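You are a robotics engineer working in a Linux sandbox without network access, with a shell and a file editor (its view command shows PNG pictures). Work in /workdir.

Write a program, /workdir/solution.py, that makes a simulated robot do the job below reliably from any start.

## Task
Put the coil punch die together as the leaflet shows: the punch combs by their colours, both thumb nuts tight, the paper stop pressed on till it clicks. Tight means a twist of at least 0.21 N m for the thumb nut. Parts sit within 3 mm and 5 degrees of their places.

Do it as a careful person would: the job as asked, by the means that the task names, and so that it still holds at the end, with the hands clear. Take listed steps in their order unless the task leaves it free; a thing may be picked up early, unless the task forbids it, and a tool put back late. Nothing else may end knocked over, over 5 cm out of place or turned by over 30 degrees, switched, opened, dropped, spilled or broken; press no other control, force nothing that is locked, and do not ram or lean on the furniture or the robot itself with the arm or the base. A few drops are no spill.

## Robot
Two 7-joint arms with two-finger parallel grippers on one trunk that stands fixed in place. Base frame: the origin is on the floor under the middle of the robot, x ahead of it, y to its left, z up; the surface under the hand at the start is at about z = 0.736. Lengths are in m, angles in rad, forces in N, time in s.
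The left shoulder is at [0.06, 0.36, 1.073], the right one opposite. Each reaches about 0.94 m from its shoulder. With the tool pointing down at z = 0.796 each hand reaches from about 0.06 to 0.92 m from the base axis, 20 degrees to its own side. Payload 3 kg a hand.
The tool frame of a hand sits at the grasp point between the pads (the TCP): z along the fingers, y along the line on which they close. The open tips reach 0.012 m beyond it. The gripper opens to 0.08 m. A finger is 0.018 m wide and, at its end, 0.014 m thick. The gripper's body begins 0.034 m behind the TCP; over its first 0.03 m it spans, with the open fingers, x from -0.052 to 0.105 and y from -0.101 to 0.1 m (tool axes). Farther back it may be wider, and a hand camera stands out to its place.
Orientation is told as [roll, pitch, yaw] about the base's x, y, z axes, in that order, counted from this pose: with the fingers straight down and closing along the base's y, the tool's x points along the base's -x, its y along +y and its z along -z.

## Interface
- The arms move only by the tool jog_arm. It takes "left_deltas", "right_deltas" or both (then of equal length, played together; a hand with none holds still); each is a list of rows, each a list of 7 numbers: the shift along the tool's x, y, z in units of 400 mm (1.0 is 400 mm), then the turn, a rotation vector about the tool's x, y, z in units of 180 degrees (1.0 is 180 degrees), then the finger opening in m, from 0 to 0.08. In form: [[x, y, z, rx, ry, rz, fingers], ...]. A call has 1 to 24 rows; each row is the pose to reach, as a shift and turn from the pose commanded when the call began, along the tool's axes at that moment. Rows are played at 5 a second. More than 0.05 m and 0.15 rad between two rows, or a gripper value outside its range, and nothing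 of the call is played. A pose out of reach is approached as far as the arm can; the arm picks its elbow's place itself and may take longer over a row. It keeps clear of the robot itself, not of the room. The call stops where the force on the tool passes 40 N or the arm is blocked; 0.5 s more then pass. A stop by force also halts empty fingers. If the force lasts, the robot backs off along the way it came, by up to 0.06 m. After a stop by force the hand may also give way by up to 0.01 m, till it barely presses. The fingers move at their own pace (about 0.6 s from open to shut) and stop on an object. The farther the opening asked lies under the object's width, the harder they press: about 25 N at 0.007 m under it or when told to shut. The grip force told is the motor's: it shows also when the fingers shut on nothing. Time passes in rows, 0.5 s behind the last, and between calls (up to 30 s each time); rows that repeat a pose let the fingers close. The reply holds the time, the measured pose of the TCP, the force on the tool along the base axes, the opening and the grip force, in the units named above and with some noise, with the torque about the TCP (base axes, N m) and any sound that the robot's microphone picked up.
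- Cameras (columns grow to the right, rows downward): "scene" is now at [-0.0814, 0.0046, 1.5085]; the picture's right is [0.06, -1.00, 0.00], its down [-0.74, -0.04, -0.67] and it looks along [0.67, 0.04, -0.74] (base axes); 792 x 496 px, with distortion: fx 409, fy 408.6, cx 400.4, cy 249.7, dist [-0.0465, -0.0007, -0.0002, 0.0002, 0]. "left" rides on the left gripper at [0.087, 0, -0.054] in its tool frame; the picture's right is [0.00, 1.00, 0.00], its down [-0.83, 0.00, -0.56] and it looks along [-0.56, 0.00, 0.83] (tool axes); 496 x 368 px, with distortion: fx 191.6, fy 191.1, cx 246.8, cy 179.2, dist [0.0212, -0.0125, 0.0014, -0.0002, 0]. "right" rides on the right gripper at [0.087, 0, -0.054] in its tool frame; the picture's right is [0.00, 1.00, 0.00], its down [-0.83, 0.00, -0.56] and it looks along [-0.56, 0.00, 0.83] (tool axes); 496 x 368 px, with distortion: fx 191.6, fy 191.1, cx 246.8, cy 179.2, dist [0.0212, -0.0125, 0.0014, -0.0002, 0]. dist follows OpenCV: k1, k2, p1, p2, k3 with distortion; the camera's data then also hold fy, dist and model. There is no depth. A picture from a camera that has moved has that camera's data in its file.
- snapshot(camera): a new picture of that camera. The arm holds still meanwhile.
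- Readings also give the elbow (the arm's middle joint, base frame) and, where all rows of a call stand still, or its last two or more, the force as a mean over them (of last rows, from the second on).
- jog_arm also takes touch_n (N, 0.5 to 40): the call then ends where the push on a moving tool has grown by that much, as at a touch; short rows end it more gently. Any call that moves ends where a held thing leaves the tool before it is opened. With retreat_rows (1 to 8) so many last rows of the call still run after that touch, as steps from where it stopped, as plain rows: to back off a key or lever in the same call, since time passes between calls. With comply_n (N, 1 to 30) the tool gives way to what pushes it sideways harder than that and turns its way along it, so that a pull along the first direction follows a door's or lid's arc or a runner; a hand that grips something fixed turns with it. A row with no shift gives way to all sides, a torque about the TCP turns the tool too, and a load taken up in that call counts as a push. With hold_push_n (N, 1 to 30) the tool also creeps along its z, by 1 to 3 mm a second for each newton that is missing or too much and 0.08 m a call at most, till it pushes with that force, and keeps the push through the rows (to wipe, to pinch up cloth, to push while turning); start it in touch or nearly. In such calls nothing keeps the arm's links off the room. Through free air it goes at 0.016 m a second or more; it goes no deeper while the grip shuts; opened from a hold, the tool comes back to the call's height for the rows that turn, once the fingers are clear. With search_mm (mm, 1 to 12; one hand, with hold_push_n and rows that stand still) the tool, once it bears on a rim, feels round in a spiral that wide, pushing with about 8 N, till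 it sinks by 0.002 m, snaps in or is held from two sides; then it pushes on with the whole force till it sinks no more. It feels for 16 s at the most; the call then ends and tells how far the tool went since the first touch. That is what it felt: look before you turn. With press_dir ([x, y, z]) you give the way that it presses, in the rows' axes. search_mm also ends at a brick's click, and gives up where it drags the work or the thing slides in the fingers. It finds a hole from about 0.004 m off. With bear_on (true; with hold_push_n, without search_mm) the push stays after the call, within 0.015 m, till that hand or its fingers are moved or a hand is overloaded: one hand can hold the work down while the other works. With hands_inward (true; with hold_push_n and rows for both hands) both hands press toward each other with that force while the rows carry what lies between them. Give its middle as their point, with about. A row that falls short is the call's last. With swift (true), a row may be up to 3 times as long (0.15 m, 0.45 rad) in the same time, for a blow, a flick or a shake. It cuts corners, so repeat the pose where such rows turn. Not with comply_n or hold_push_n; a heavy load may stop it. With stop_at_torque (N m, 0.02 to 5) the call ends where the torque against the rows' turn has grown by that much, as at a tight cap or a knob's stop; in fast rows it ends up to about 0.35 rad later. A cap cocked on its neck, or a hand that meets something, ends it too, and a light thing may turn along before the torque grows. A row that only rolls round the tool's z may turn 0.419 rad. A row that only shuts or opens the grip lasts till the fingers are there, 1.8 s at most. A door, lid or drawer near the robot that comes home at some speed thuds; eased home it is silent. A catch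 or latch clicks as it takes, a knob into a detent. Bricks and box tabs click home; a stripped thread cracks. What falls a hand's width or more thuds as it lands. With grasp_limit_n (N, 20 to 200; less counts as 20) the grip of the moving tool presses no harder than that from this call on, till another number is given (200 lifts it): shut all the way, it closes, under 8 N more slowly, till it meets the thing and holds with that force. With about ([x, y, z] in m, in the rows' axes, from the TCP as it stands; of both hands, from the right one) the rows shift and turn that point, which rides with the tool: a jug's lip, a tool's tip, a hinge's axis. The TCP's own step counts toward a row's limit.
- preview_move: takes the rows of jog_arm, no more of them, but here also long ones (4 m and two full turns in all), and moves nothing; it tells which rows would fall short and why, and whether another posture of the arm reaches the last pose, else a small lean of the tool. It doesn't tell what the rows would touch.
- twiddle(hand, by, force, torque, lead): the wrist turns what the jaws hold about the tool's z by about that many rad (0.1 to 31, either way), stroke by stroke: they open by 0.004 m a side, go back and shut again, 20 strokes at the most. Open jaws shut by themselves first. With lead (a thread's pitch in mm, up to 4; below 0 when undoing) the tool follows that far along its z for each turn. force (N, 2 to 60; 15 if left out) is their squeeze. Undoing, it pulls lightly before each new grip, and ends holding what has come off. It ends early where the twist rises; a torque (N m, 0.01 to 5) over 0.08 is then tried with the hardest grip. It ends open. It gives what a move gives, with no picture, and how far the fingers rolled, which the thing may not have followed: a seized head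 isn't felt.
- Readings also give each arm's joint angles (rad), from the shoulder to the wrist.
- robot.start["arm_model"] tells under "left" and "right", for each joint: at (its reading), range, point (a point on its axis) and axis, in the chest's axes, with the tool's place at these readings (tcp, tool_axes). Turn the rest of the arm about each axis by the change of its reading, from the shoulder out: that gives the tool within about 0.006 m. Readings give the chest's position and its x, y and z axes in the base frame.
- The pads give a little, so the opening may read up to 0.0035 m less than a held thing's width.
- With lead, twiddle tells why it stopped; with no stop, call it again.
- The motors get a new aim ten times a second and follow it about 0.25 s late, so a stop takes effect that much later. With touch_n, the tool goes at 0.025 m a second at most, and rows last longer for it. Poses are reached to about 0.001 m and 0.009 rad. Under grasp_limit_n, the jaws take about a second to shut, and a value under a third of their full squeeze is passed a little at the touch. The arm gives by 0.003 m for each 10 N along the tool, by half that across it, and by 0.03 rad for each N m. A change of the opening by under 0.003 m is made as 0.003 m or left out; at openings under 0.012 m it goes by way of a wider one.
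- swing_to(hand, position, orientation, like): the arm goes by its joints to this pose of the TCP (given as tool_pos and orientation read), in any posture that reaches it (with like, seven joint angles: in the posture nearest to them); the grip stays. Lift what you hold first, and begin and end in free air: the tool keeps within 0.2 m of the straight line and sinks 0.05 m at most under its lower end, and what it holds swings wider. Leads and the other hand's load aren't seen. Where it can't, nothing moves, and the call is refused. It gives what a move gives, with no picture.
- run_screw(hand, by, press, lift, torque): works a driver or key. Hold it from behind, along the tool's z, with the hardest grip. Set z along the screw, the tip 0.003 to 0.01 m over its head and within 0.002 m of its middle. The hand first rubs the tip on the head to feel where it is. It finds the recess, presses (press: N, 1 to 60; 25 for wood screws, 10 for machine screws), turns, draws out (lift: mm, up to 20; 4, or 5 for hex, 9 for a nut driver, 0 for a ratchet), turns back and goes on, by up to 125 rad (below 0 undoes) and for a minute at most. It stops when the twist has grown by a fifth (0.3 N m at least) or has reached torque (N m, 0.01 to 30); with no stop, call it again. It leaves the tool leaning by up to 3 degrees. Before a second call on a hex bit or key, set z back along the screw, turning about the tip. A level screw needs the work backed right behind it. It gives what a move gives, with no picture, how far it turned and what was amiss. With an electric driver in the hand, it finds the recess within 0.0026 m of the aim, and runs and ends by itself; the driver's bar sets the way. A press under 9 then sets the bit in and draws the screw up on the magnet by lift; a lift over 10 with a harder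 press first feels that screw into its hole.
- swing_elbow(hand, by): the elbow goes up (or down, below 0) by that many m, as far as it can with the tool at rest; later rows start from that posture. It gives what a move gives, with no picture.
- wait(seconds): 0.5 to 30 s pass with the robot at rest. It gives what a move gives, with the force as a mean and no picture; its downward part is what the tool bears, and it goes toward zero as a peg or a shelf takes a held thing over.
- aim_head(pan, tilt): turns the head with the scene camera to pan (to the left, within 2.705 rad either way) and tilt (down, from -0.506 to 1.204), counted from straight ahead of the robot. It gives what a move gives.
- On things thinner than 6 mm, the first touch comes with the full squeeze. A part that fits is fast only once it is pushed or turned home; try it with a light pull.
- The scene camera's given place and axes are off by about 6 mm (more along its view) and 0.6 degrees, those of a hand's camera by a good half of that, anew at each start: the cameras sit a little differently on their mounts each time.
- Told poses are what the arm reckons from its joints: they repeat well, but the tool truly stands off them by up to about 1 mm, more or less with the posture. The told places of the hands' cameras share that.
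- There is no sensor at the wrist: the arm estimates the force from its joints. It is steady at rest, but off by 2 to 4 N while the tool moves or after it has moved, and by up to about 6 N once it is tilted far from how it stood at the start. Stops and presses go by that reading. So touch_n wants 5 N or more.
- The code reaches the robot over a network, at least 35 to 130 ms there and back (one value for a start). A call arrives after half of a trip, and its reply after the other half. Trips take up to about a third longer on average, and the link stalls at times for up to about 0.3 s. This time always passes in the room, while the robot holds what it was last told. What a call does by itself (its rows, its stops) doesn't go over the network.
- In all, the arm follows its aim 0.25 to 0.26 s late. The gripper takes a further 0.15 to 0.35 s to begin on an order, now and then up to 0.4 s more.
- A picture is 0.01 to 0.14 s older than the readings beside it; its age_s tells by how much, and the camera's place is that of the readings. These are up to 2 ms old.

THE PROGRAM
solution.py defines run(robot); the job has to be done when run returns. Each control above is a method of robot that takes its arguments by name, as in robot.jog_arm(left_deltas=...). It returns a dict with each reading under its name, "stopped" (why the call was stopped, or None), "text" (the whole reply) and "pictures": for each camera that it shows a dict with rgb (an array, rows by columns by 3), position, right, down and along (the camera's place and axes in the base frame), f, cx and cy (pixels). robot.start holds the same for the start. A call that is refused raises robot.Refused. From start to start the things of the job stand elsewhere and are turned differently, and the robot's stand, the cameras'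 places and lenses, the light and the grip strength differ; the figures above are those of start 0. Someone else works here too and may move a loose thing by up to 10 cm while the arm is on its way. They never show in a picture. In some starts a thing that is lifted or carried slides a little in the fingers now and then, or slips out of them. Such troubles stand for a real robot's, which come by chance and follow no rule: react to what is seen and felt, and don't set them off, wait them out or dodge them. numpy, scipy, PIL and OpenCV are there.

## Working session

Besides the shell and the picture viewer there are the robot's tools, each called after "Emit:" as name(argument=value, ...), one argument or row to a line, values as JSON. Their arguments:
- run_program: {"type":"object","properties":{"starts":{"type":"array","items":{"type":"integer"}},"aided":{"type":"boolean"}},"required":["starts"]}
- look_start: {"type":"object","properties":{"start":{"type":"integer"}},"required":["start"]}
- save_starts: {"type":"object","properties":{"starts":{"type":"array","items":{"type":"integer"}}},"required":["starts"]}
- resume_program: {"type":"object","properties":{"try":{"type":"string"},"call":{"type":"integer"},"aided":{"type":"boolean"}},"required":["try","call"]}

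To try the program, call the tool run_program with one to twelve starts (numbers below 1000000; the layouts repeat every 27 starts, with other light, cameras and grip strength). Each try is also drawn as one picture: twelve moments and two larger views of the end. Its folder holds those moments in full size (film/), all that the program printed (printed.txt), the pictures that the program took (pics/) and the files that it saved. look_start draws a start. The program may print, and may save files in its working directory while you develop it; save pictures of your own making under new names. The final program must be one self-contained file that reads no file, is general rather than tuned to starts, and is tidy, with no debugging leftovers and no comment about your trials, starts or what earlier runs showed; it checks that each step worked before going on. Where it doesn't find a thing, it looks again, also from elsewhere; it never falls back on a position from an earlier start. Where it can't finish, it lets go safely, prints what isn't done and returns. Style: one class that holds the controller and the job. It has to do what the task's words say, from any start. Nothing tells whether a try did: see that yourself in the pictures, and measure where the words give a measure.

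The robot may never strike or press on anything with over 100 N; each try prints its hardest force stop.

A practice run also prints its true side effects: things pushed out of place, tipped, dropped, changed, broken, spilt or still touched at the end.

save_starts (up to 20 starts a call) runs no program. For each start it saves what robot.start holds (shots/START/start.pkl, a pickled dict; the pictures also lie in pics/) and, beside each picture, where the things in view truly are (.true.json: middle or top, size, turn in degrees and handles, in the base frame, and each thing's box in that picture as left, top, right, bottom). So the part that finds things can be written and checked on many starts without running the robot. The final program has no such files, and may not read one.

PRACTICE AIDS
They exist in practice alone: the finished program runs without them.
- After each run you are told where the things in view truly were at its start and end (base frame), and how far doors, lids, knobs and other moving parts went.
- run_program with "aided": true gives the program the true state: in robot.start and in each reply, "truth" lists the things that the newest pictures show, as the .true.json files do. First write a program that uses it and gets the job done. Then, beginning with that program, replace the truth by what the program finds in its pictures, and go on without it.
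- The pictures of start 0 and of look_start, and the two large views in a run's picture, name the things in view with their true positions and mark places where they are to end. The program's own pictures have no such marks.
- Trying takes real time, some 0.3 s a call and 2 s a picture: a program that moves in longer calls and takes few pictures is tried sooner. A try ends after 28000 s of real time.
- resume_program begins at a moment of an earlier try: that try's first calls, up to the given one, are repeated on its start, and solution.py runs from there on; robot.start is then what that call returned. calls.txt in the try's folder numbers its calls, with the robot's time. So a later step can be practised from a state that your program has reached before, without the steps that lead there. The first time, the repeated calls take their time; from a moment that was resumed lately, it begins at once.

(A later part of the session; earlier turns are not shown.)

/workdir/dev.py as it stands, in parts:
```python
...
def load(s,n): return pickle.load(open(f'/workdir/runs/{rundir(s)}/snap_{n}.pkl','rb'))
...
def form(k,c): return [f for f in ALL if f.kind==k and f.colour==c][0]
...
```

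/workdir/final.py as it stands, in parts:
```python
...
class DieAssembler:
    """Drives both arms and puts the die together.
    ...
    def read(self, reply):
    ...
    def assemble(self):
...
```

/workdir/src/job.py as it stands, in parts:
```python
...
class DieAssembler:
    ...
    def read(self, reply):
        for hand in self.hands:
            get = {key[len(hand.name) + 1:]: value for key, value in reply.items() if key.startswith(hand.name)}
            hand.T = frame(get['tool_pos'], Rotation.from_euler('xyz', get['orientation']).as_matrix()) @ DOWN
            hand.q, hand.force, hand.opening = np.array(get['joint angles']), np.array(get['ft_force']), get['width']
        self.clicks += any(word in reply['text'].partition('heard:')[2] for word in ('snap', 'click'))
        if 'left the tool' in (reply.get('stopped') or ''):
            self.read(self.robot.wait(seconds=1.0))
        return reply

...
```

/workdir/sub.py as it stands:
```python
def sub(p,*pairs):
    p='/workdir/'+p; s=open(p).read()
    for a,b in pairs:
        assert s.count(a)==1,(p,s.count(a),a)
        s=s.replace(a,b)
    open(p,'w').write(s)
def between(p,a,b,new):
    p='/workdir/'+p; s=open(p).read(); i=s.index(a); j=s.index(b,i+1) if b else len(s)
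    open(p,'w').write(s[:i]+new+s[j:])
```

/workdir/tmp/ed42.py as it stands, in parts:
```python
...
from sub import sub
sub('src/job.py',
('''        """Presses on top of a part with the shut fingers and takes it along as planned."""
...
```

View /workdir/tmp/m.png

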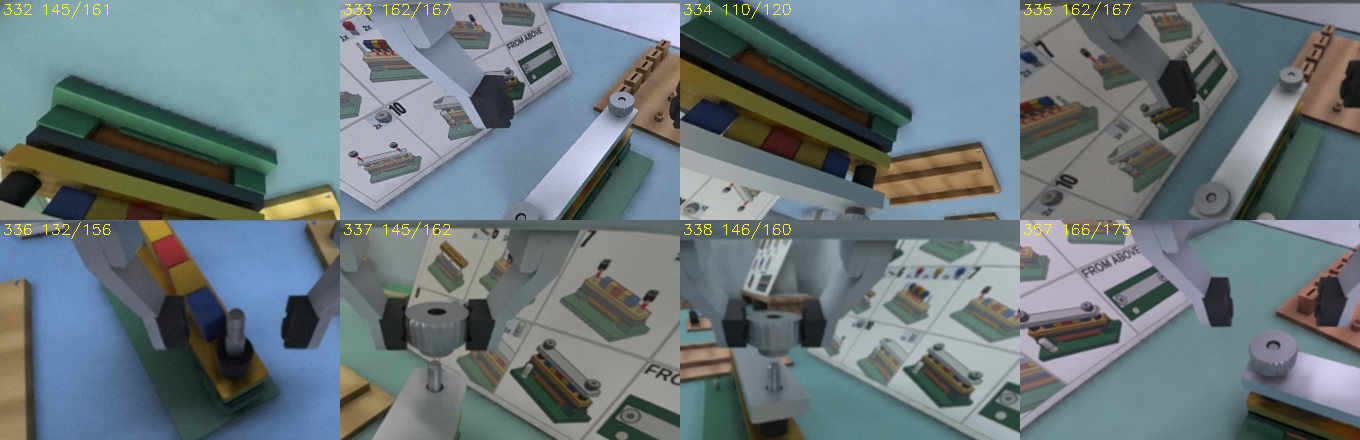

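```bash
cd /workdir && cat > wrap.py <<'EOF'
exec(open('/workdir/final.py').read())
import traceback
class Tap:
    def __init__(s,r): s.r=r; s.start=r.start; s.Refused=r.Refused; s.n=0; s.f=open('stops.txt','w'); s.last=r.start
    def __getattr__(s,name):
        f=getattr(s.r,name)
        def call(**kw):
            s.n+=1; r=f(**kw)
            if 'passed its limit' in r['text'] or 'search_mm' in kw:
                h=kw.get('hand') or ('left' if 'left_deltas' in kw else 'right')
                print('HIT' if 'passed its limit' in r['text'] else 'search',s.n,name,'>'.join(x.name for x in traceback.extract_stack()[-6:-1]),[x.load.form.kind for x in s.d.hands if x.load],'dt %.1f'%(r['time_s']-s.last['time_s']),s.last[h+'_tool_pos'],r[h+'_tool_pos'],r[h+'_ft_force'],
                      ' / '.join(l for l in r['text'].split('\n') if not l.startswith(('left_','right_','chest','time_s','head')))[:420],file=s.f,flush=True)
            s.last=r; return r
        return call
def run(robot):
    t=Tap(robot); t.d=DieAssembler(t); t.d.assemble()
EOF
cp wrap.py solution.py
```

```text
(no output)
```

Emit:
run_program(
  starts=[334,335,357],
  aided=true,
)

```text
start 334: the program ran to its end; ended at 1605 s after 885 calls; force stops 0; side effects: none; picture: runs/046_start334/film.png
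truly, at the start (base frame, m): die shoe middle [0.649, 0.106, 0.798], turned 117.0 degrees; chip pan middle [0.472, 0.012, 0.751], turned -47.0 degrees; die plate middle [0.507, 0.384, 0.769], turned -84.0 degrees; guide plate middle [0.443, 0.283, 0.748], turned 88.0 degrees; top bar middle [0.736, 0.431, 0.755], turned 38.0 degrees; punch comb middle [0.802, -0.054, 0.762], turned -67.0 degrees; punch comb middle [0.788, -0.143, 0.763], turned 27.0 degrees; punch comb middle [0.803, -0.3, 0.764], turned -141.0 degrees; punch comb middle [0.83, -0.249, 0.763], turned 54.0 degrees; punch comb middle [0.759, -0.101, 0.762], turned -101.0 degrees; spacer ring middle [0.586, -0.087, 0.755], turned -94.0 degrees; pillar sleeve middle [0.769, 0.19, 0.752], turned -67.0 degrees; spacer ring middle [0.658, -0.155, 0.755], turned -82.0 degrees; pillar sleeve middle [0.761, -0.198, 0.762], turned -179.0 degrees; thumb nut middle [0.663, -0.231, 0.761], turned -77.0 degrees; thumb nut middle [0.68, -0.323, 0.751], turned -4.0 degrees
truly, at the end (base frame, m): die shoe middle [0.649, 0.106, 0.798], turned 117.0 degrees; chip pan middle [0.639, 0.101, 0.767], turned -62.0 degrees; die plate middle [0.639, 0.1, 0.783], turned -63.0 degrees; guide plate middle [0.638, 0.101, 0.8], turned 117.0 degrees; top bar middle [0.638, 0.1, 0.833], turned -63.0 degrees; punch comb middle [0.615, 0.144, 0.805], turned -62.0 degrees; punch comb middle [0.65, 0.079, 0.804], turned 117.0 degrees; punch comb middle [0.638, 0.101, 0.803], turned -63.0 degrees; punch comb middle [0.627, 0.122, 0.804], turned 116.0 degrees; punch comb middle [0.661, 0.057, 0.805], turned -63.0 degrees; pillar sleeve middle [0.599, 0.177, 0.816], turned -117.0 degrees; pillar sleeve middle [0.677, 0.025, 0.816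], turned -110.0 degrees; thumb nut middle [0.599, 0.176, 0.848], turned 135.0 degrees; thumb nut middle [0.677, 0.025, 0.848], turned -99.0 degrees; paper stop middle [0.71, 0.056, 0.778], turned 9.0 degrees; binding disc middle [0.505, 0.681, 0.768], turned -84.0 degrees
Setback with the ring: the part has slipped out of the jaws
Setback with the nut: the part has slipped out of the jaws
The thumb nut stood a twist of 0.40 N m.
The thumb nut stood a twist of 0.36 N m.
The die is put together.

start 335: the program ran to its end; ended at 1827 s after 987 calls; force stops 0; side effects: none; picture: runs/046_start335/film.png
truly, at the start (base frame, m): die shoe middle [0.658, 0.111, 0.787], turned -86.0 degrees; chip pan middle [0.516, 0.169, 0.74], turned 80.0 degrees; die plate middle [0.5, 0.401, 0.758], turned -85.0 degrees; guide plate middle [0.58, 0.408, 0.759], turned -85.0 degrees; top bar middle [0.653, 0.419, 0.759], turned -81.0 degrees; punch comb middle [0.751, 0.03, 0.751], turned -148.0 degrees; punch comb middle [0.784, -0.136, 0.752], turned 140.0 degrees; punch comb middle [0.671, -0.222, 0.749], turned 72.0 degrees; punch comb middle [0.689, -0.165, 0.767], turned 144.0 degrees; punch comb middle [0.795, -0.088, 0.751], turned -5.0 degrees; spacer ring middle [0.532, -0.07, 0.751], turned -84.0 degrees; pillar sleeve middle [0.826, -0.205, 0.741], turned -175.0 degrees; spacer ring middle [0.673, -0.067, 0.744], turned -68.0 degrees; pillar sleeve middle [0.414, 0.094, 0.741], turned -20.0 degrees; thumb nut middle [0.67, -0.118, 0.75], turned -90.0 degrees; thumb nut middle [0.567, -0.147, 0.75], turned -68.0 degrees
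truly, at the end (base frame, m): die shoe middle [0.657, 0.111, 0.787], turned -86.0 degrees; chip pan middle [0.67, 0.111, 0.756], turned 94.0 degrees; die plate middle [0.67, 0.111, 0.772], turned -86.0 degrees; guide plate middle [0.67, 0.111, 0.789], turned -86.0 degrees; top bar middle [0.67, 0.112, 0.821], turned -86.0 degrees; punch comb middle [0.673, 0.062, 0.794], turned -86.0 degrees; punch comb middle [0.672, 0.086, 0.793], turned 94.0 degrees; punch comb middle [0.67, 0.111, 0.792], turned 94.0 degrees; punch comb middle [0.668, 0.136, 0.793], turned -87.0 degrees; punch comb middle [0.667, 0.161, 0.794], turned 94.0 degrees; pillar sleeve middle [0.675, 0.026, 0.805], turned -154.0 degrees; spacer ring middle [0.664, 0.196, 0.78], turned 43.0 degrees; pillar sleeve middle [0.664, 0.197, 0.805], turned -38.0 degrees; thumb nut middle [0.664, 0.196, 0.836], turned -174.0 degrees; thumb nut middle [0.675, 0.027, 0.836], turned -126.0 degrees; paper stop middle [0.622, 0.181, 0.767], turned -161.0 degrees
Setback with the comb: the part has slipped out of the jaws
Setback with the comb: the part is not where it was
Setback with the plate: the part has slipped out of the jaws
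The thumb nut stood a twist of 0.48 N m.
The thumb nut stood a twist of 0.45 N m.
The die is put together.

start 357: the program ran to its end; ended at 2252 s after 1238 calls; force stops 0; side effects: none; picture: runs/046_start357/film.png
truly, at the start (base frame, m): die shoe middle [0.779, -0.048, 0.805], turned -9.0 degrees; chip pan middle [0.588, 0.077, 0.758], turned 104.0 degrees; die plate middle [0.706, 0.26, 0.776], turned -95.0 degrees; guide plate middle [0.817, 0.254, 0.777], turned -96.0 degrees; top bar middle [0.933, 0.314, 0.76], turned -88.0 degrees; punch comb middle [0.868, -0.183, 0.769], turned 135.0 degrees; punch comb middle [0.833, -0.322, 0.767], turned 177.0 degrees; punch comb middle [0.833, -0.388, 0.767], turned -67.0 degrees; punch comb middle [0.875, -0.373, 0.77], turned 51.0 degrees; punch comb middle [0.758, -0.288, 0.767], turned 73.0 degrees; spacer ring middle [0.736, -0.213, 0.772], turned -95.0 degrees; pillar sleeve middle [0.659, -0.455, 0.76], turned -6.0 degrees; spacer ring middle [0.7, -0.319, 0.762], turned -78.0 degrees; pillar sleeve middle [0.635, -0.206, 0.769], turned 27.0 degrees; thumb nut middle [0.682, -0.252, 0.768], turned -96.0 degrees; thumb nut middle [0.754, -0.396, 0.768], turned -137.0 degrees
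truly, at the end (base frame, m): die shoe middle [0.688, -0.044, 0.805], turned 3.0 degrees; chip pan middle [0.688, -0.032, 0.774], turned 2.0 degrees; die plate middle [0.688, -0.032, 0.79], turned -177.0 degrees; guide plate middle [0.687, -0.032, 0.807], turned 3.0 degrees; top bar middle [0.688, -0.032, 0.84], turned 2.0 degrees; punch comb middle [0.638, -0.034, 0.812], turned 3.0 degrees; punch comb middle [0.663, -0.033, 0.811], turned -177.0 degrees; punch comb middle [0.687, -0.032, 0.81], turned -177.0 degrees; punch comb middle [0.712, -0.031, 0.811], turned -177.0 degrees; punch comb middle [0.737, -0.03, 0.812], turned 3.0 degrees; pillar sleeve middle [0.603, -0.036, 0.823], turned 63.0 degrees; pillar sleeve middle [0.772, -0.028, 0.823], turned 31.0 degrees; thumb nut middle [0.603, -0.036, 0.855], turned -94.0 degrees; thumb nut middle [0.773, -0.028, 0.855], turned -112.0 degrees; paper stop middle [0.617, -0.078, 0.785], turned 138.0 degrees
Setback with the comb: the part does not go home
The thumb nut stood a twist of 0.27 N m.
The thumb nut stood a twist of 0.36 N m.
The die is put together.
```

```bash
cd /workdir && cp old/final_045.py solution.py; grep HIT runs/046*/stops.txt | cut -c1-600; for s in 334 335 357; do diff <(awk '{print $1,$4}' runs/045_start$s/calls.txt) <(awk '{print $1,$4}' runs/046_start$s/calls.txt) | head -1; done; grep -h search runs/046_start335/stops.txt | cut -c1-330
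```

```text
180,195c180,195
78,80c78,80
102,106c102,106
search 156 jog_arm advance>transfer>deliver>ease_in>play ['plate'] dt 8.1 [0.6709, 0.11, 0.834] [0.6706, 0.1095, 0.7752] [-2.9, 1.6, -1.7] left joints allow a turn about the tool's z of: [3.142, -3.491] / the left tool went since the first touch: [0.0002, -0.0005, -0.0001] / stopped in row 3 (left hand): it sank and bears again,
search 765 jog_arm advance>transfer>deliver>ease_in>play ['nut'] dt 2.9 [0.6767, 0.0261, 0.8591] [0.6757, 0.0261, 0.8512] [0.3, 0.9, 0.7] right joints allow a turn about the tool's z of: [3.142, -3.142] / the right tool went since the first touch: [-0.0009, 0.0, -0.0078] / stopped in row 3 (right hand): it sank and bears again, 
search 852 jog_arm advance>transfer>deliver>ease_in>play ['nut'] dt 2.8 [0.6656, 0.1953, 0.8587] [0.6646, 0.1955, 0.8506] [-0.8, 0.1, 1.2] left joints allow a turn about the tool's z of: [3.491, -3.316] / the left tool went since the first touch: [-0.001, 0.0004, -0.008] / stopped in row 3 (left hand): it sank and bears again, o
search 948 jog_arm advance>transfer>deliver>ease_in>play ['stop'] dt 2.9 [0.6166, 0.1779, 0.7919] [0.6162, 0.1785, 0.7794] [6.1, 1.2, -0.7] left joints allow a turn about the tool's z of: [5.236, -2.443] / the left tool went since the first touch: [-0.0002, 0.0004, -0.0122] / heard: snap / stopped in row 3 (left hand): it sank a
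```

```bash
cd /workdir && cmp solution.py old/final_045.py && cmp final.py old/final_045.py && echo same
python - <<'EOF'
import json,glob,numpy as np
for s in (335,):
    L=[l.split() for l in open(f'/workdir/runs/045_start{s}/calls.txt')]
    L=[(int(a),float(b),d) for a,b,c,d in L]
    J=sorted(glob.glob(f'/workdir/runs/045_start{s}/pics/*.json'),key=lambda f:int(f.split('/')[-1].split('_')[0]))
    out=[];k=0;prev=0;line=''
    for n,t,name in L:
        dt=t-prev; prev=t
        if name=='jog_arm': line+=' %.1f'%dt
        elif name=='twiddle': line+=' T'
        elif name=='snapshot':
            k+=1
            if line: line+=' P%d'%k
        elif name=='swing_to' and line:
            if line.count('.')>2: out.append('%d:%s'%(n-1,line))
            line=''
    print('\n'.join(out))
EOF
```

```text
same
116: 1.5 0.9 2.8 1.9 P24 1.9 P25
131: 4.1 P26 1.0 3.2 2.5 6.1 1.5 1.8 P27 2.3
146: 2.2 P28 1.6 0.8 2.7 1.9 P29 1.9 P30
161: 1.2 P31 1.3 3.2 5.5 3.0 1.5 1.9 P32 2.0
189: 1.5 0.9 2.6 1.5 P37 2.1 P38
206: 1.2 P39 1.2 3.3 5.4 1.7 1.5 1.8 P40 5.3
253: 1.5 P48 1.6 0.8 2.7 1.6 P49 1.9 P50 1.4
263: 1.3 P51 1.1 3.3 2.6 1.5 1.9 2.8
281: 1.5 0.8 4.2 1.5 P53 1.8 P54 2.1
298: 1.3 P55 1.2 3.2 5.0 1.5 1.9 P56 2.5
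311: 1.4 P57 1.6 0.8 2.6 2.0 P58 1.9 P59
325: 1.2 P60 1.0 3.3 5.4 1.7 1.5 1.8 P61 1.1
383: 1.6 0.8 2.9 1.4 P72 1.9 P73 1.3
399: 1.2 P74 0.9 3.3 2.6 1.5 1.9 P75 1.3
444: 1.9 0.8 2.9 1.5 P84 1.9 P85
461: 1.3 P86 1.2 3.3 2.6 1.5 1.9 P87 2.9
475: 1.4 P88 1.6 0.8 2.6 1.7 P89 2.0 P90
490: 1.8 P91 1.0 3.2 2.5 1.3 1.8 P92 1.3
532: 1.6 0.8 2.7 1.6 P101 1.9 P102
546: 1.9 P103 1.0 3.3 3.2 1.5 1.9 P104 1.1
591: 2.7 0.8 3.1 1.4 P113 1.9 P114 1.5
605: 1.3 P115 1.3 3.3 1.3 2.6
632: 2.3 0.9 3.2 2.0 P120 1.9 P121
647: 1.9 P122 1.2 3.2 1.9 1.7 1.8 P123
665: 1.6 0.8 2.9 1.5 P125 1.9 P126
680: 1.2 P127 0.9 3.4 5.2 1.7 1.8 P128 4.4
697: 1.5 P129 1.5 0.8 2.9 1.9 P130 1.9 P131
713: 1.0 P132 1.1 3.3 5.3 1.6 1.9 P133 2.6
726: 1.6 P134 1.6 0.8 2.7 2.0 P135 1.9 P136
739: 2.0 P137 1.2 3.3 2.6 5.8 1.5 1.8 P138
755: 1.4 P139 1.6 0.8 2.8 2.0 P140 1.8 P141
768: 1.2 P142 1.2 3.3 1.5 1.5 1.9
825: 1.9 1.5 0.8 2.4 T 0.8 T 0.9 T 0.8 1.0 1.5 0.8 0.9 0.8 0.8 0.9 0.8 0.9 1.4 0.8 0.9 0.8 0.9 0.8 0.9 0.8 0.8 0.9 0.8 0.8 0.8 0.9 0.8 0.9 0.8 0.9 0.8 0.9 0.8 0.9 1.0 0.9 0.8 0.9 0.9 0.8 0.8 1.5 1.8 P143
842: 1.5 P144 1.5 0.8 2.9 1.4 P145 1.9 P146 1.4
855: 1.3 P147 1.0 3.2 1.4 1.5 1.8
908: 1.6 1.5 0.8 2.5 T 0.8 T 0.8 T 0.8 1.6 0.8 0.9 0.8 0.9 0.8 0.9 0.8 0.9 1.6 0.9 0.8 0.9 0.9 0.8 0.9 0.8 0.8 0.9 1.0 0.9 0.8 0.8 0.9 0.8 0.8 0.8 0.9 0.8 0.9 1.0 0.8 0.8 0.9 0.8 0.8 0.9 0.9 1.4 1.9 P148
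935: 1.5 0.9 2.9 1.4 P153 1.9 P154
952: 3.8 P155 1.2 3.3 2.2 1.3 1.8 2.7
971: 1.6 P156 1.9 0.8 3.5 2.6 0.8 0.9 0.9 0.8 2.1 P157 2.3
```

```bash
cd /workdir && cat > solution.py <<'EOF'
def run(robot):
    def show(r): print(' / '.join(l for l in r['text'].split('\n') if not l.startswith(('left_','right_','chest','head')))[:500])
    show(robot.start); show(robot.wait(seconds=.5))
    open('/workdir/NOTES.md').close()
EOF
```

```text
(no output)
```

Emit:
resume_program(
  try="045_start335",
  call=605,
)

```text
start 335: the program ran to its end; ended at 962 s after 1 calls; force stops 0; side effects: none; picture: runs/047_start335/film.png
truly, at the start (base frame, m): die shoe middle [0.658, 0.111, 0.787], turned -86.0 degrees; chip pan middle [0.516, 0.169, 0.74], turned 80.0 degrees; die plate middle [0.5, 0.401, 0.758], turned -85.0 degrees; guide plate middle [0.58, 0.408, 0.759], turned -85.0 degrees; top bar middle [0.653, 0.419, 0.759], turned -81.0 degrees; punch comb middle [0.751, 0.03, 0.751], turned -148.0 degrees; punch comb middle [0.784, -0.136, 0.752], turned 140.0 degrees; punch comb middle [0.671, -0.222, 0.749], turned 72.0 degrees; punch comb middle [0.689, -0.165, 0.767], turned 144.0 degrees; punch comb middle [0.795, -0.088, 0.751], turned -5.0 degrees; spacer ring middle [0.532, -0.07, 0.751], turned -84.0 degrees; pillar sleeve middle [0.826, -0.205, 0.741], turned -175.0 degrees; spacer ring middle [0.673, -0.067, 0.744], turned -68.0 degrees; pillar sleeve middle [0.414, 0.094, 0.741], turned -20.0 degrees; thumb nut middle [0.67, -0.118, 0.75], turned -90.0 degrees; thumb nut middle [0.567, -0.147, 0.75], turned -68.0 degrees
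truly, at the end (base frame, m): die shoe middle [0.658, 0.111, 0.787], turned -86.0 degrees; chip pan middle [0.67, 0.113, 0.756], turned 95.0 degrees; die plate middle [0.67, 0.112, 0.772], turned -86.0 degrees; guide plate middle [0.67, 0.112, 0.789], turned -86.0 degrees; top bar middle [0.653, 0.419, 0.759], turned -81.0 degrees; punch comb middle [0.666, 0.161, 0.794], turned 94.0 degrees; punch comb middle [0.668, 0.137, 0.793], turned 94.0 degrees; punch comb middle [0.46, 0.127, 0.739], turned -180.0 degrees; punch comb middle [0.671, 0.087, 0.793], turned 94.0 degrees; punch comb middle [0.673, 0.062, 0.794], turned 94.0 degrees; spacer ring middle [0.675, 0.026, 0.78], turned 17.0 degrees; pillar sleeve middle [0.826, -0.205, 0.741], turned -175.0 degrees; spacer ring middle [0.664, 0.196, 0.78], turned -137.0 degrees; pillar sleeve middle [0.414, 0.094, 0.741], turned -20.0 degrees; thumb nut middle [0.67, -0.118, 0.75], turned -90.0 degrees; thumb nut middle [0.567, -0.147, 0.75], turned -68.0 degrees
time_s: 961.2 / right joints allow a turn about the tool's z of: [3.316, -3.491]
time_s: 962.3
```

Emit:
resume_program(
  try="045_start335",
  call=735,
)

```text
start 335: the program ran to its end; ended at 1169 s after 1 calls; force stops 0; side effects: die bar is still touched; picture: runs/048_start335/film.png
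truly, at the start (base frame, m): die shoe middle [0.658, 0.111, 0.787], turned -86.0 degrees; chip pan middle [0.516, 0.169, 0.74], turned 80.0 degrees; die plate middle [0.5, 0.401, 0.758], turned -85.0 degrees; guide plate middle [0.58, 0.408, 0.759], turned -85.0 degrees; top bar middle [0.653, 0.419, 0.759], turned -81.0 degrees; punch comb middle [0.751, 0.03, 0.751], turned -148.0 degrees; punch comb middle [0.784, -0.136, 0.752], turned 140.0 degrees; punch comb middle [0.671, -0.222, 0.749], turned 72.0 degrees; punch comb middle [0.689, -0.165, 0.767], turned 144.0 degrees; punch comb middle [0.795, -0.088, 0.751], turned -5.0 degrees; spacer ring middle [0.532, -0.07, 0.751], turned -84.0 degrees; pillar sleeve middle [0.826, -0.205, 0.741], turned -175.0 degrees; spacer ring middle [0.673, -0.067, 0.744], turned -68.0 degrees; pillar sleeve middle [0.414, 0.094, 0.741], turned -20.0 degrees; thumb nut middle [0.67, -0.118, 0.75], turned -90.0 degrees; thumb nut middle [0.567, -0.147, 0.75], turned -68.0 degrees
truly, at the end (base frame, m): die shoe middle [0.658, 0.111, 0.787], turned -86.0 degrees; chip pan middle [0.67, 0.113, 0.756], turned 95.0 degrees; die plate middle [0.67, 0.112, 0.772], turned -86.0 degrees; guide plate middle [0.67, 0.112, 0.789], turned -86.0 degrees; top bar middle [0.669, 0.112, 0.822], turned -86.0 degrees; punch comb middle [0.667, 0.161, 0.794], turned 94.0 degrees; punch comb middle [0.672, 0.087, 0.793], turned 94.0 degrees; punch comb middle [0.673, 0.062, 0.794], turned 94.0 degrees; pillar sleeve middle [0.675, 0.026, 0.805], turned -153.0 degrees; pillar sleeve middle [0.664, 0.197, 0.805], turned -48.0 degrees; thumb nut middle [0.67, -0.118, 0.75], turned -90.0 degrees; thumb nut middle [0.567, -0.147, 0.75],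 turned -68.0 degrees; paper stop middle [0.574, -0.216, 0.751], turned 47.0 degrees; leaflet middle [0.887, 0.17, 0.863], turned -82.0 degrees
time_s: 1167.5 / left joints allow a turn about the tool's z of: [2.967, -3.665] / the left tool went since the first touch: [-0.0006, 0.0, 0.0] / stopped in row 3 (left hand): it sank and bears again, or is held from two sides; the commanded pose is now the measured one
time_s: 1168.7
```

Emit:
resume_program(
  try="045_start335",
  call=126,
)

```text
start 335: the program ran to its end; ended at 223 s after 1 calls; force stops 0; side effects: die pan is still touched; picture: runs/049_start335/film.png
truly, at the start (base frame, m): die shoe middle [0.658, 0.111, 0.787], turned -86.0 degrees; chip pan middle [0.516, 0.169, 0.74], turned 80.0 degrees; die plate middle [0.5, 0.401, 0.758], turned -85.0 degrees; guide plate middle [0.58, 0.408, 0.759], turned -85.0 degrees; top bar middle [0.653, 0.419, 0.759], turned -81.0 degrees; punch comb middle [0.751, 0.03, 0.751], turned -148.0 degrees; punch comb middle [0.784, -0.136, 0.752], turned 140.0 degrees; punch comb middle [0.671, -0.222, 0.749], turned 72.0 degrees; punch comb middle [0.689, -0.165, 0.767], turned 144.0 degrees; punch comb middle [0.795, -0.088, 0.751], turned -5.0 degrees; spacer ring middle [0.532, -0.07, 0.751], turned -84.0 degrees; pillar sleeve middle [0.826, -0.205, 0.741], turned -175.0 degrees; spacer ring middle [0.673, -0.067, 0.744], turned -68.0 degrees; pillar sleeve middle [0.414, 0.094, 0.741], turned -20.0 degrees; thumb nut middle [0.67, -0.118, 0.75], turned -90.0 degrees; thumb nut middle [0.567, -0.147, 0.75], turned -68.0 degrees
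truly, at the end (base frame, m): die shoe middle [0.658, 0.111, 0.787], turned -86.0 degrees; chip pan middle [0.669, 0.113, 0.756], turned 95.0 degrees; die plate middle [0.5, 0.401, 0.758], turned -85.0 degrees; guide plate middle [0.58, 0.408, 0.759], turned -85.0 degrees; top bar middle [0.653, 0.419, 0.759], turned -81.0 degrees; punch comb middle [0.751, 0.03, 0.751], turned -148.0 degrees; punch comb middle [0.784, -0.136, 0.752], turned 140.0 degrees; punch comb middle [0.671, -0.222, 0.749], turned 72.0 degrees; punch comb middle [0.689, -0.165, 0.767], turned 144.0 degrees; punch comb middle [0.795, -0.088, 0.751], turned -5.0 degrees; spacer ring middle [0.532, -0.07, 0.751], turned -84.0 degrees; pillar sleeve middle [0.826, -0.205, 0.741], turned -175.0 degrees; spacer ring middle [0.673, -0.067, 0.744], turned -68.0 degrees; pillar sleeve middle [0.414, 0.094, 0.741], turned -20.0 degrees; thumb nut middle [0.67, -0.118, 0.75], turned -90.0 degrees; thumb nut middle [0.567, -0.147, 0.75], turned -68.0 degrees
time_s: 222.0 / left joints allow a turn about the tool's z of: [3.142, -3.491] / the left tool went since the first touch: [-0.0013, 0.002, -0.0019] / stopped in row 3 (left hand): it sank and bears again, or is held from two sides; the commanded pose is now the measured one
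time_s: 223.1
```

```bash
cd /workdir && cat > solution.py <<'EOF'
def run(robot):
    def show(r): print(' / '.join(l for l in r['text'].split('\n') if not l.startswith(('left_','right_','chest','head')) and 'joints allow' not in l)[:400])
    s=robot.start; show(s); h=max(('left','right'),key=lambda h:s[h+'_tool_pos'][2])
    show(robot.jog_arm(**{h+'_deltas':[[.01*k,.01*k,-.01*k,0,0,0,.08] for k in range(1,12)]},touch_n=.5))
EOF
for s in 334 335 357; do awk '{if($4=="twiddle")printf "%s:%.1f ",$1,$2-p; p=$2} END{print ""}' runs/045_start$s/calls.txt; done
```

```text
561:54.7 563:63.5 565:48.7 652:54.1 654:62.5 656:46.4 
778:55.5 780:63.4 782:47.8 861:55.1 863:63.8 865:59.3 
927:50.8 929:58.9 931:40.5 933:12.4 1019:50.8 1021:59.2 1023:44.3 
```

Emit:
resume_program(
  try="045_start335",
  call=735,
)

```text
start 335: the program ran to its end; ended at 1169 s after 1 calls; force stops 0; side effects: die bar is still touched; picture: runs/050_start335/film.png
truly, at the start (base frame, m): die shoe middle [0.658, 0.111, 0.787], turned -86.0 degrees; chip pan middle [0.516, 0.169, 0.74], turned 80.0 degrees; die plate middle [0.5, 0.401, 0.758], turned -85.0 degrees; guide plate middle [0.58, 0.408, 0.759], turned -85.0 degrees; top bar middle [0.653, 0.419, 0.759], turned -81.0 degrees; punch comb middle [0.751, 0.03, 0.751], turned -148.0 degrees; punch comb middle [0.784, -0.136, 0.752], turned 140.0 degrees; punch comb middle [0.671, -0.222, 0.749], turned 72.0 degrees; punch comb middle [0.689, -0.165, 0.767], turned 144.0 degrees; punch comb middle [0.795, -0.088, 0.751], turned -5.0 degrees; spacer ring middle [0.532, -0.07, 0.751], turned -84.0 degrees; pillar sleeve middle [0.826, -0.205, 0.741], turned -175.0 degrees; spacer ring middle [0.673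, -0.067, 0.744], turned -68.0 degrees; pillar sleeve middle [0.414, 0.094, 0.741], turned -20.0 degrees; thumb nut middle [0.67, -0.118, 0.75], turned -90.0 degrees; thumb nut middle [0.567, -0.147, 0.75], turned -68.0 degrees
truly, at the end (base frame, m): die shoe middle [0.658, 0.111, 0.787], turned -86.0 degrees; chip pan middle [0.67, 0.113, 0.756], turned 95.0 degrees; die plate middle [0.67, 0.112, 0.772], turned -86.0 degrees; guide plate middle [0.67, 0.112, 0.789], turned -86.0 degrees; top bar middle [0.669, 0.112, 0.822], turned -86.0 degrees; punch comb middle [0.667, 0.161, 0.794], turned 94.0 degrees; punch comb middle [0.672, 0.087, 0.793], turned 94.0 degrees; punch comb middle [0.673, 0.062, 0.794], turned 94.0 degrees; pillar sleeve middle [0.675, 0.026, 0.805], turned -153.0 degrees; pillar sleeve middle [0.664, 0.197, 0.805], turned -48.0 degrees; thumb nut middle [0.67, -0.118, 0.75], turned -90.0 degrees; thumb nut middle [0.567, -0.147, 0.75], turned -68.0 degrees; paper stop middle [0.574, -0.216, 0.751], turned 47.0 degrees; leaflet middle [0.887, 0.17, 0.863], turned -82.0 degrees
time_s: 1167.5 / the left tool went since the first touch: [-0.0006, 0.0, 0.0] / stopped in row 3 (left hand): it sank and bears again, or is held from two sides; the commanded pose is now the measured one
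time_s: 1168.7 / stopped in row 2 (right hand): the force on the tool changed by as much as was asked; the commanded pose now lies on the row's line, as far along as the tool got
```

Emit:
resume_program(
  try="045_start335",
  call=865,
)

```text
start 335: the program ran to its end; ended at 1674 s after 1 calls; force stops 0; side effects: none; picture: runs/051_start335/film.png
truly, at the start (base frame, m): die shoe middle [0.658, 0.111, 0.787], turned -86.0 degrees; chip pan middle [0.516, 0.169, 0.74], turned 80.0 degrees; die plate middle [0.5, 0.401, 0.758], turned -85.0 degrees; guide plate middle [0.58, 0.408, 0.759], turned -85.0 degrees; top bar middle [0.653, 0.419, 0.759], turned -81.0 degrees; punch comb middle [0.751, 0.03, 0.751], turned -148.0 degrees; punch comb middle [0.784, -0.136, 0.752], turned 140.0 degrees; punch comb middle [0.671, -0.222, 0.749], turned 72.0 degrees; punch comb middle [0.689, -0.165, 0.767], turned 144.0 degrees; punch comb middle [0.795, -0.088, 0.751], turned -5.0 degrees; spacer ring middle [0.532, -0.07, 0.751], turned -84.0 degrees; pillar sleeve middle [0.826, -0.205, 0.741], turned -175.0 degrees; spacer ring middle [0.673, -0.067, 0.744], turned -68.0 degrees; pillar sleeve middle [0.414, 0.094, 0.741], turned -20.0 degrees; thumb nut middle [0.67, -0.118, 0.75], turned -90.0 degrees; thumb nut middle [0.567, -0.147, 0.75], turned -68.0 degrees
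truly, at the end (base frame, m): die shoe middle [0.657, 0.111, 0.787], turned -86.0 degrees; chip pan middle [0.669, 0.113, 0.756], turned 95.0 degrees; die plate middle [0.669, 0.112, 0.772], turned -86.0 degrees; guide plate middle [0.67, 0.112, 0.789], turned -86.0 degrees; top bar middle [0.669, 0.112, 0.822], turned -86.0 degrees; punch comb middle [0.666, 0.161, 0.794], turned 94.0 degrees; punch comb middle [0.668, 0.136, 0.793], turned 94.0 degrees; punch comb middle [0.669, 0.112, 0.792], turned 94.0 degrees; punch comb middle [0.671, 0.087, 0.793], turned 94.0 degrees; punch comb middle [0.673, 0.062, 0.794], turned 94.0 degrees; pillar sleeve middle [0.675, 0.026, 0.805], turned -153.0 degrees; pillar sleeve middle [0.664, 0.197, 0.805], turned -48.0 degrees; thumb nut middle [0.664, 0.196, 0.837], turned -166.0 degrees; thumb nut middle [0.675, 0.027, 0.836], turned -122.0 degrees; paper stop middle [0.574, -0.216, 0.751], turned 47.0 degrees; leaflet middle [0.887, 0.17, 0.863], turned -82.0 degrees
time_s: 1672.7 / fingers rolled: 10.001 / strokes: 7
time_s: 1673.8 / stopped in row 2 (right hand): the force on the tool changed by as much as was asked; the commanded pose now lies on the row's line, as far along as the tool got
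```

```bash
cd /workdir && export OMP_NUM_THREADS=1 && sed -n 865p runs/045_start335/calls.txt && cp -r src old/src_045 && cat > tmp/ed43.py <<'EOF'
import sys; sys.path.insert(0,'/workdir')
from sub import sub
sub('src/job.py',
('''        if 'left the tool' in (reply.get('stopped') or ''):
''','''        if 'passed its limit' in reply['text']:
            print(f"A hand was stopped by force at {reply['time_s']:.0f} s.")
        if 'left the tool' in (reply.get('stopped') or ''):
'''))
EOF
python tmp/ed43.py && python build.py && cp final.py solution.py && cp final.py old/final_052.py && diff old/final_045.py solution.py
```

```text
865 1673.0 s twiddle
2386 lines; long: []
unknown attrs set()
unused []
1515a1516,1517
>         if 'passed its limit' in reply['text']:
>             print(f"A hand was stopped by force at {reply['time_s']:.0f} s.")
```

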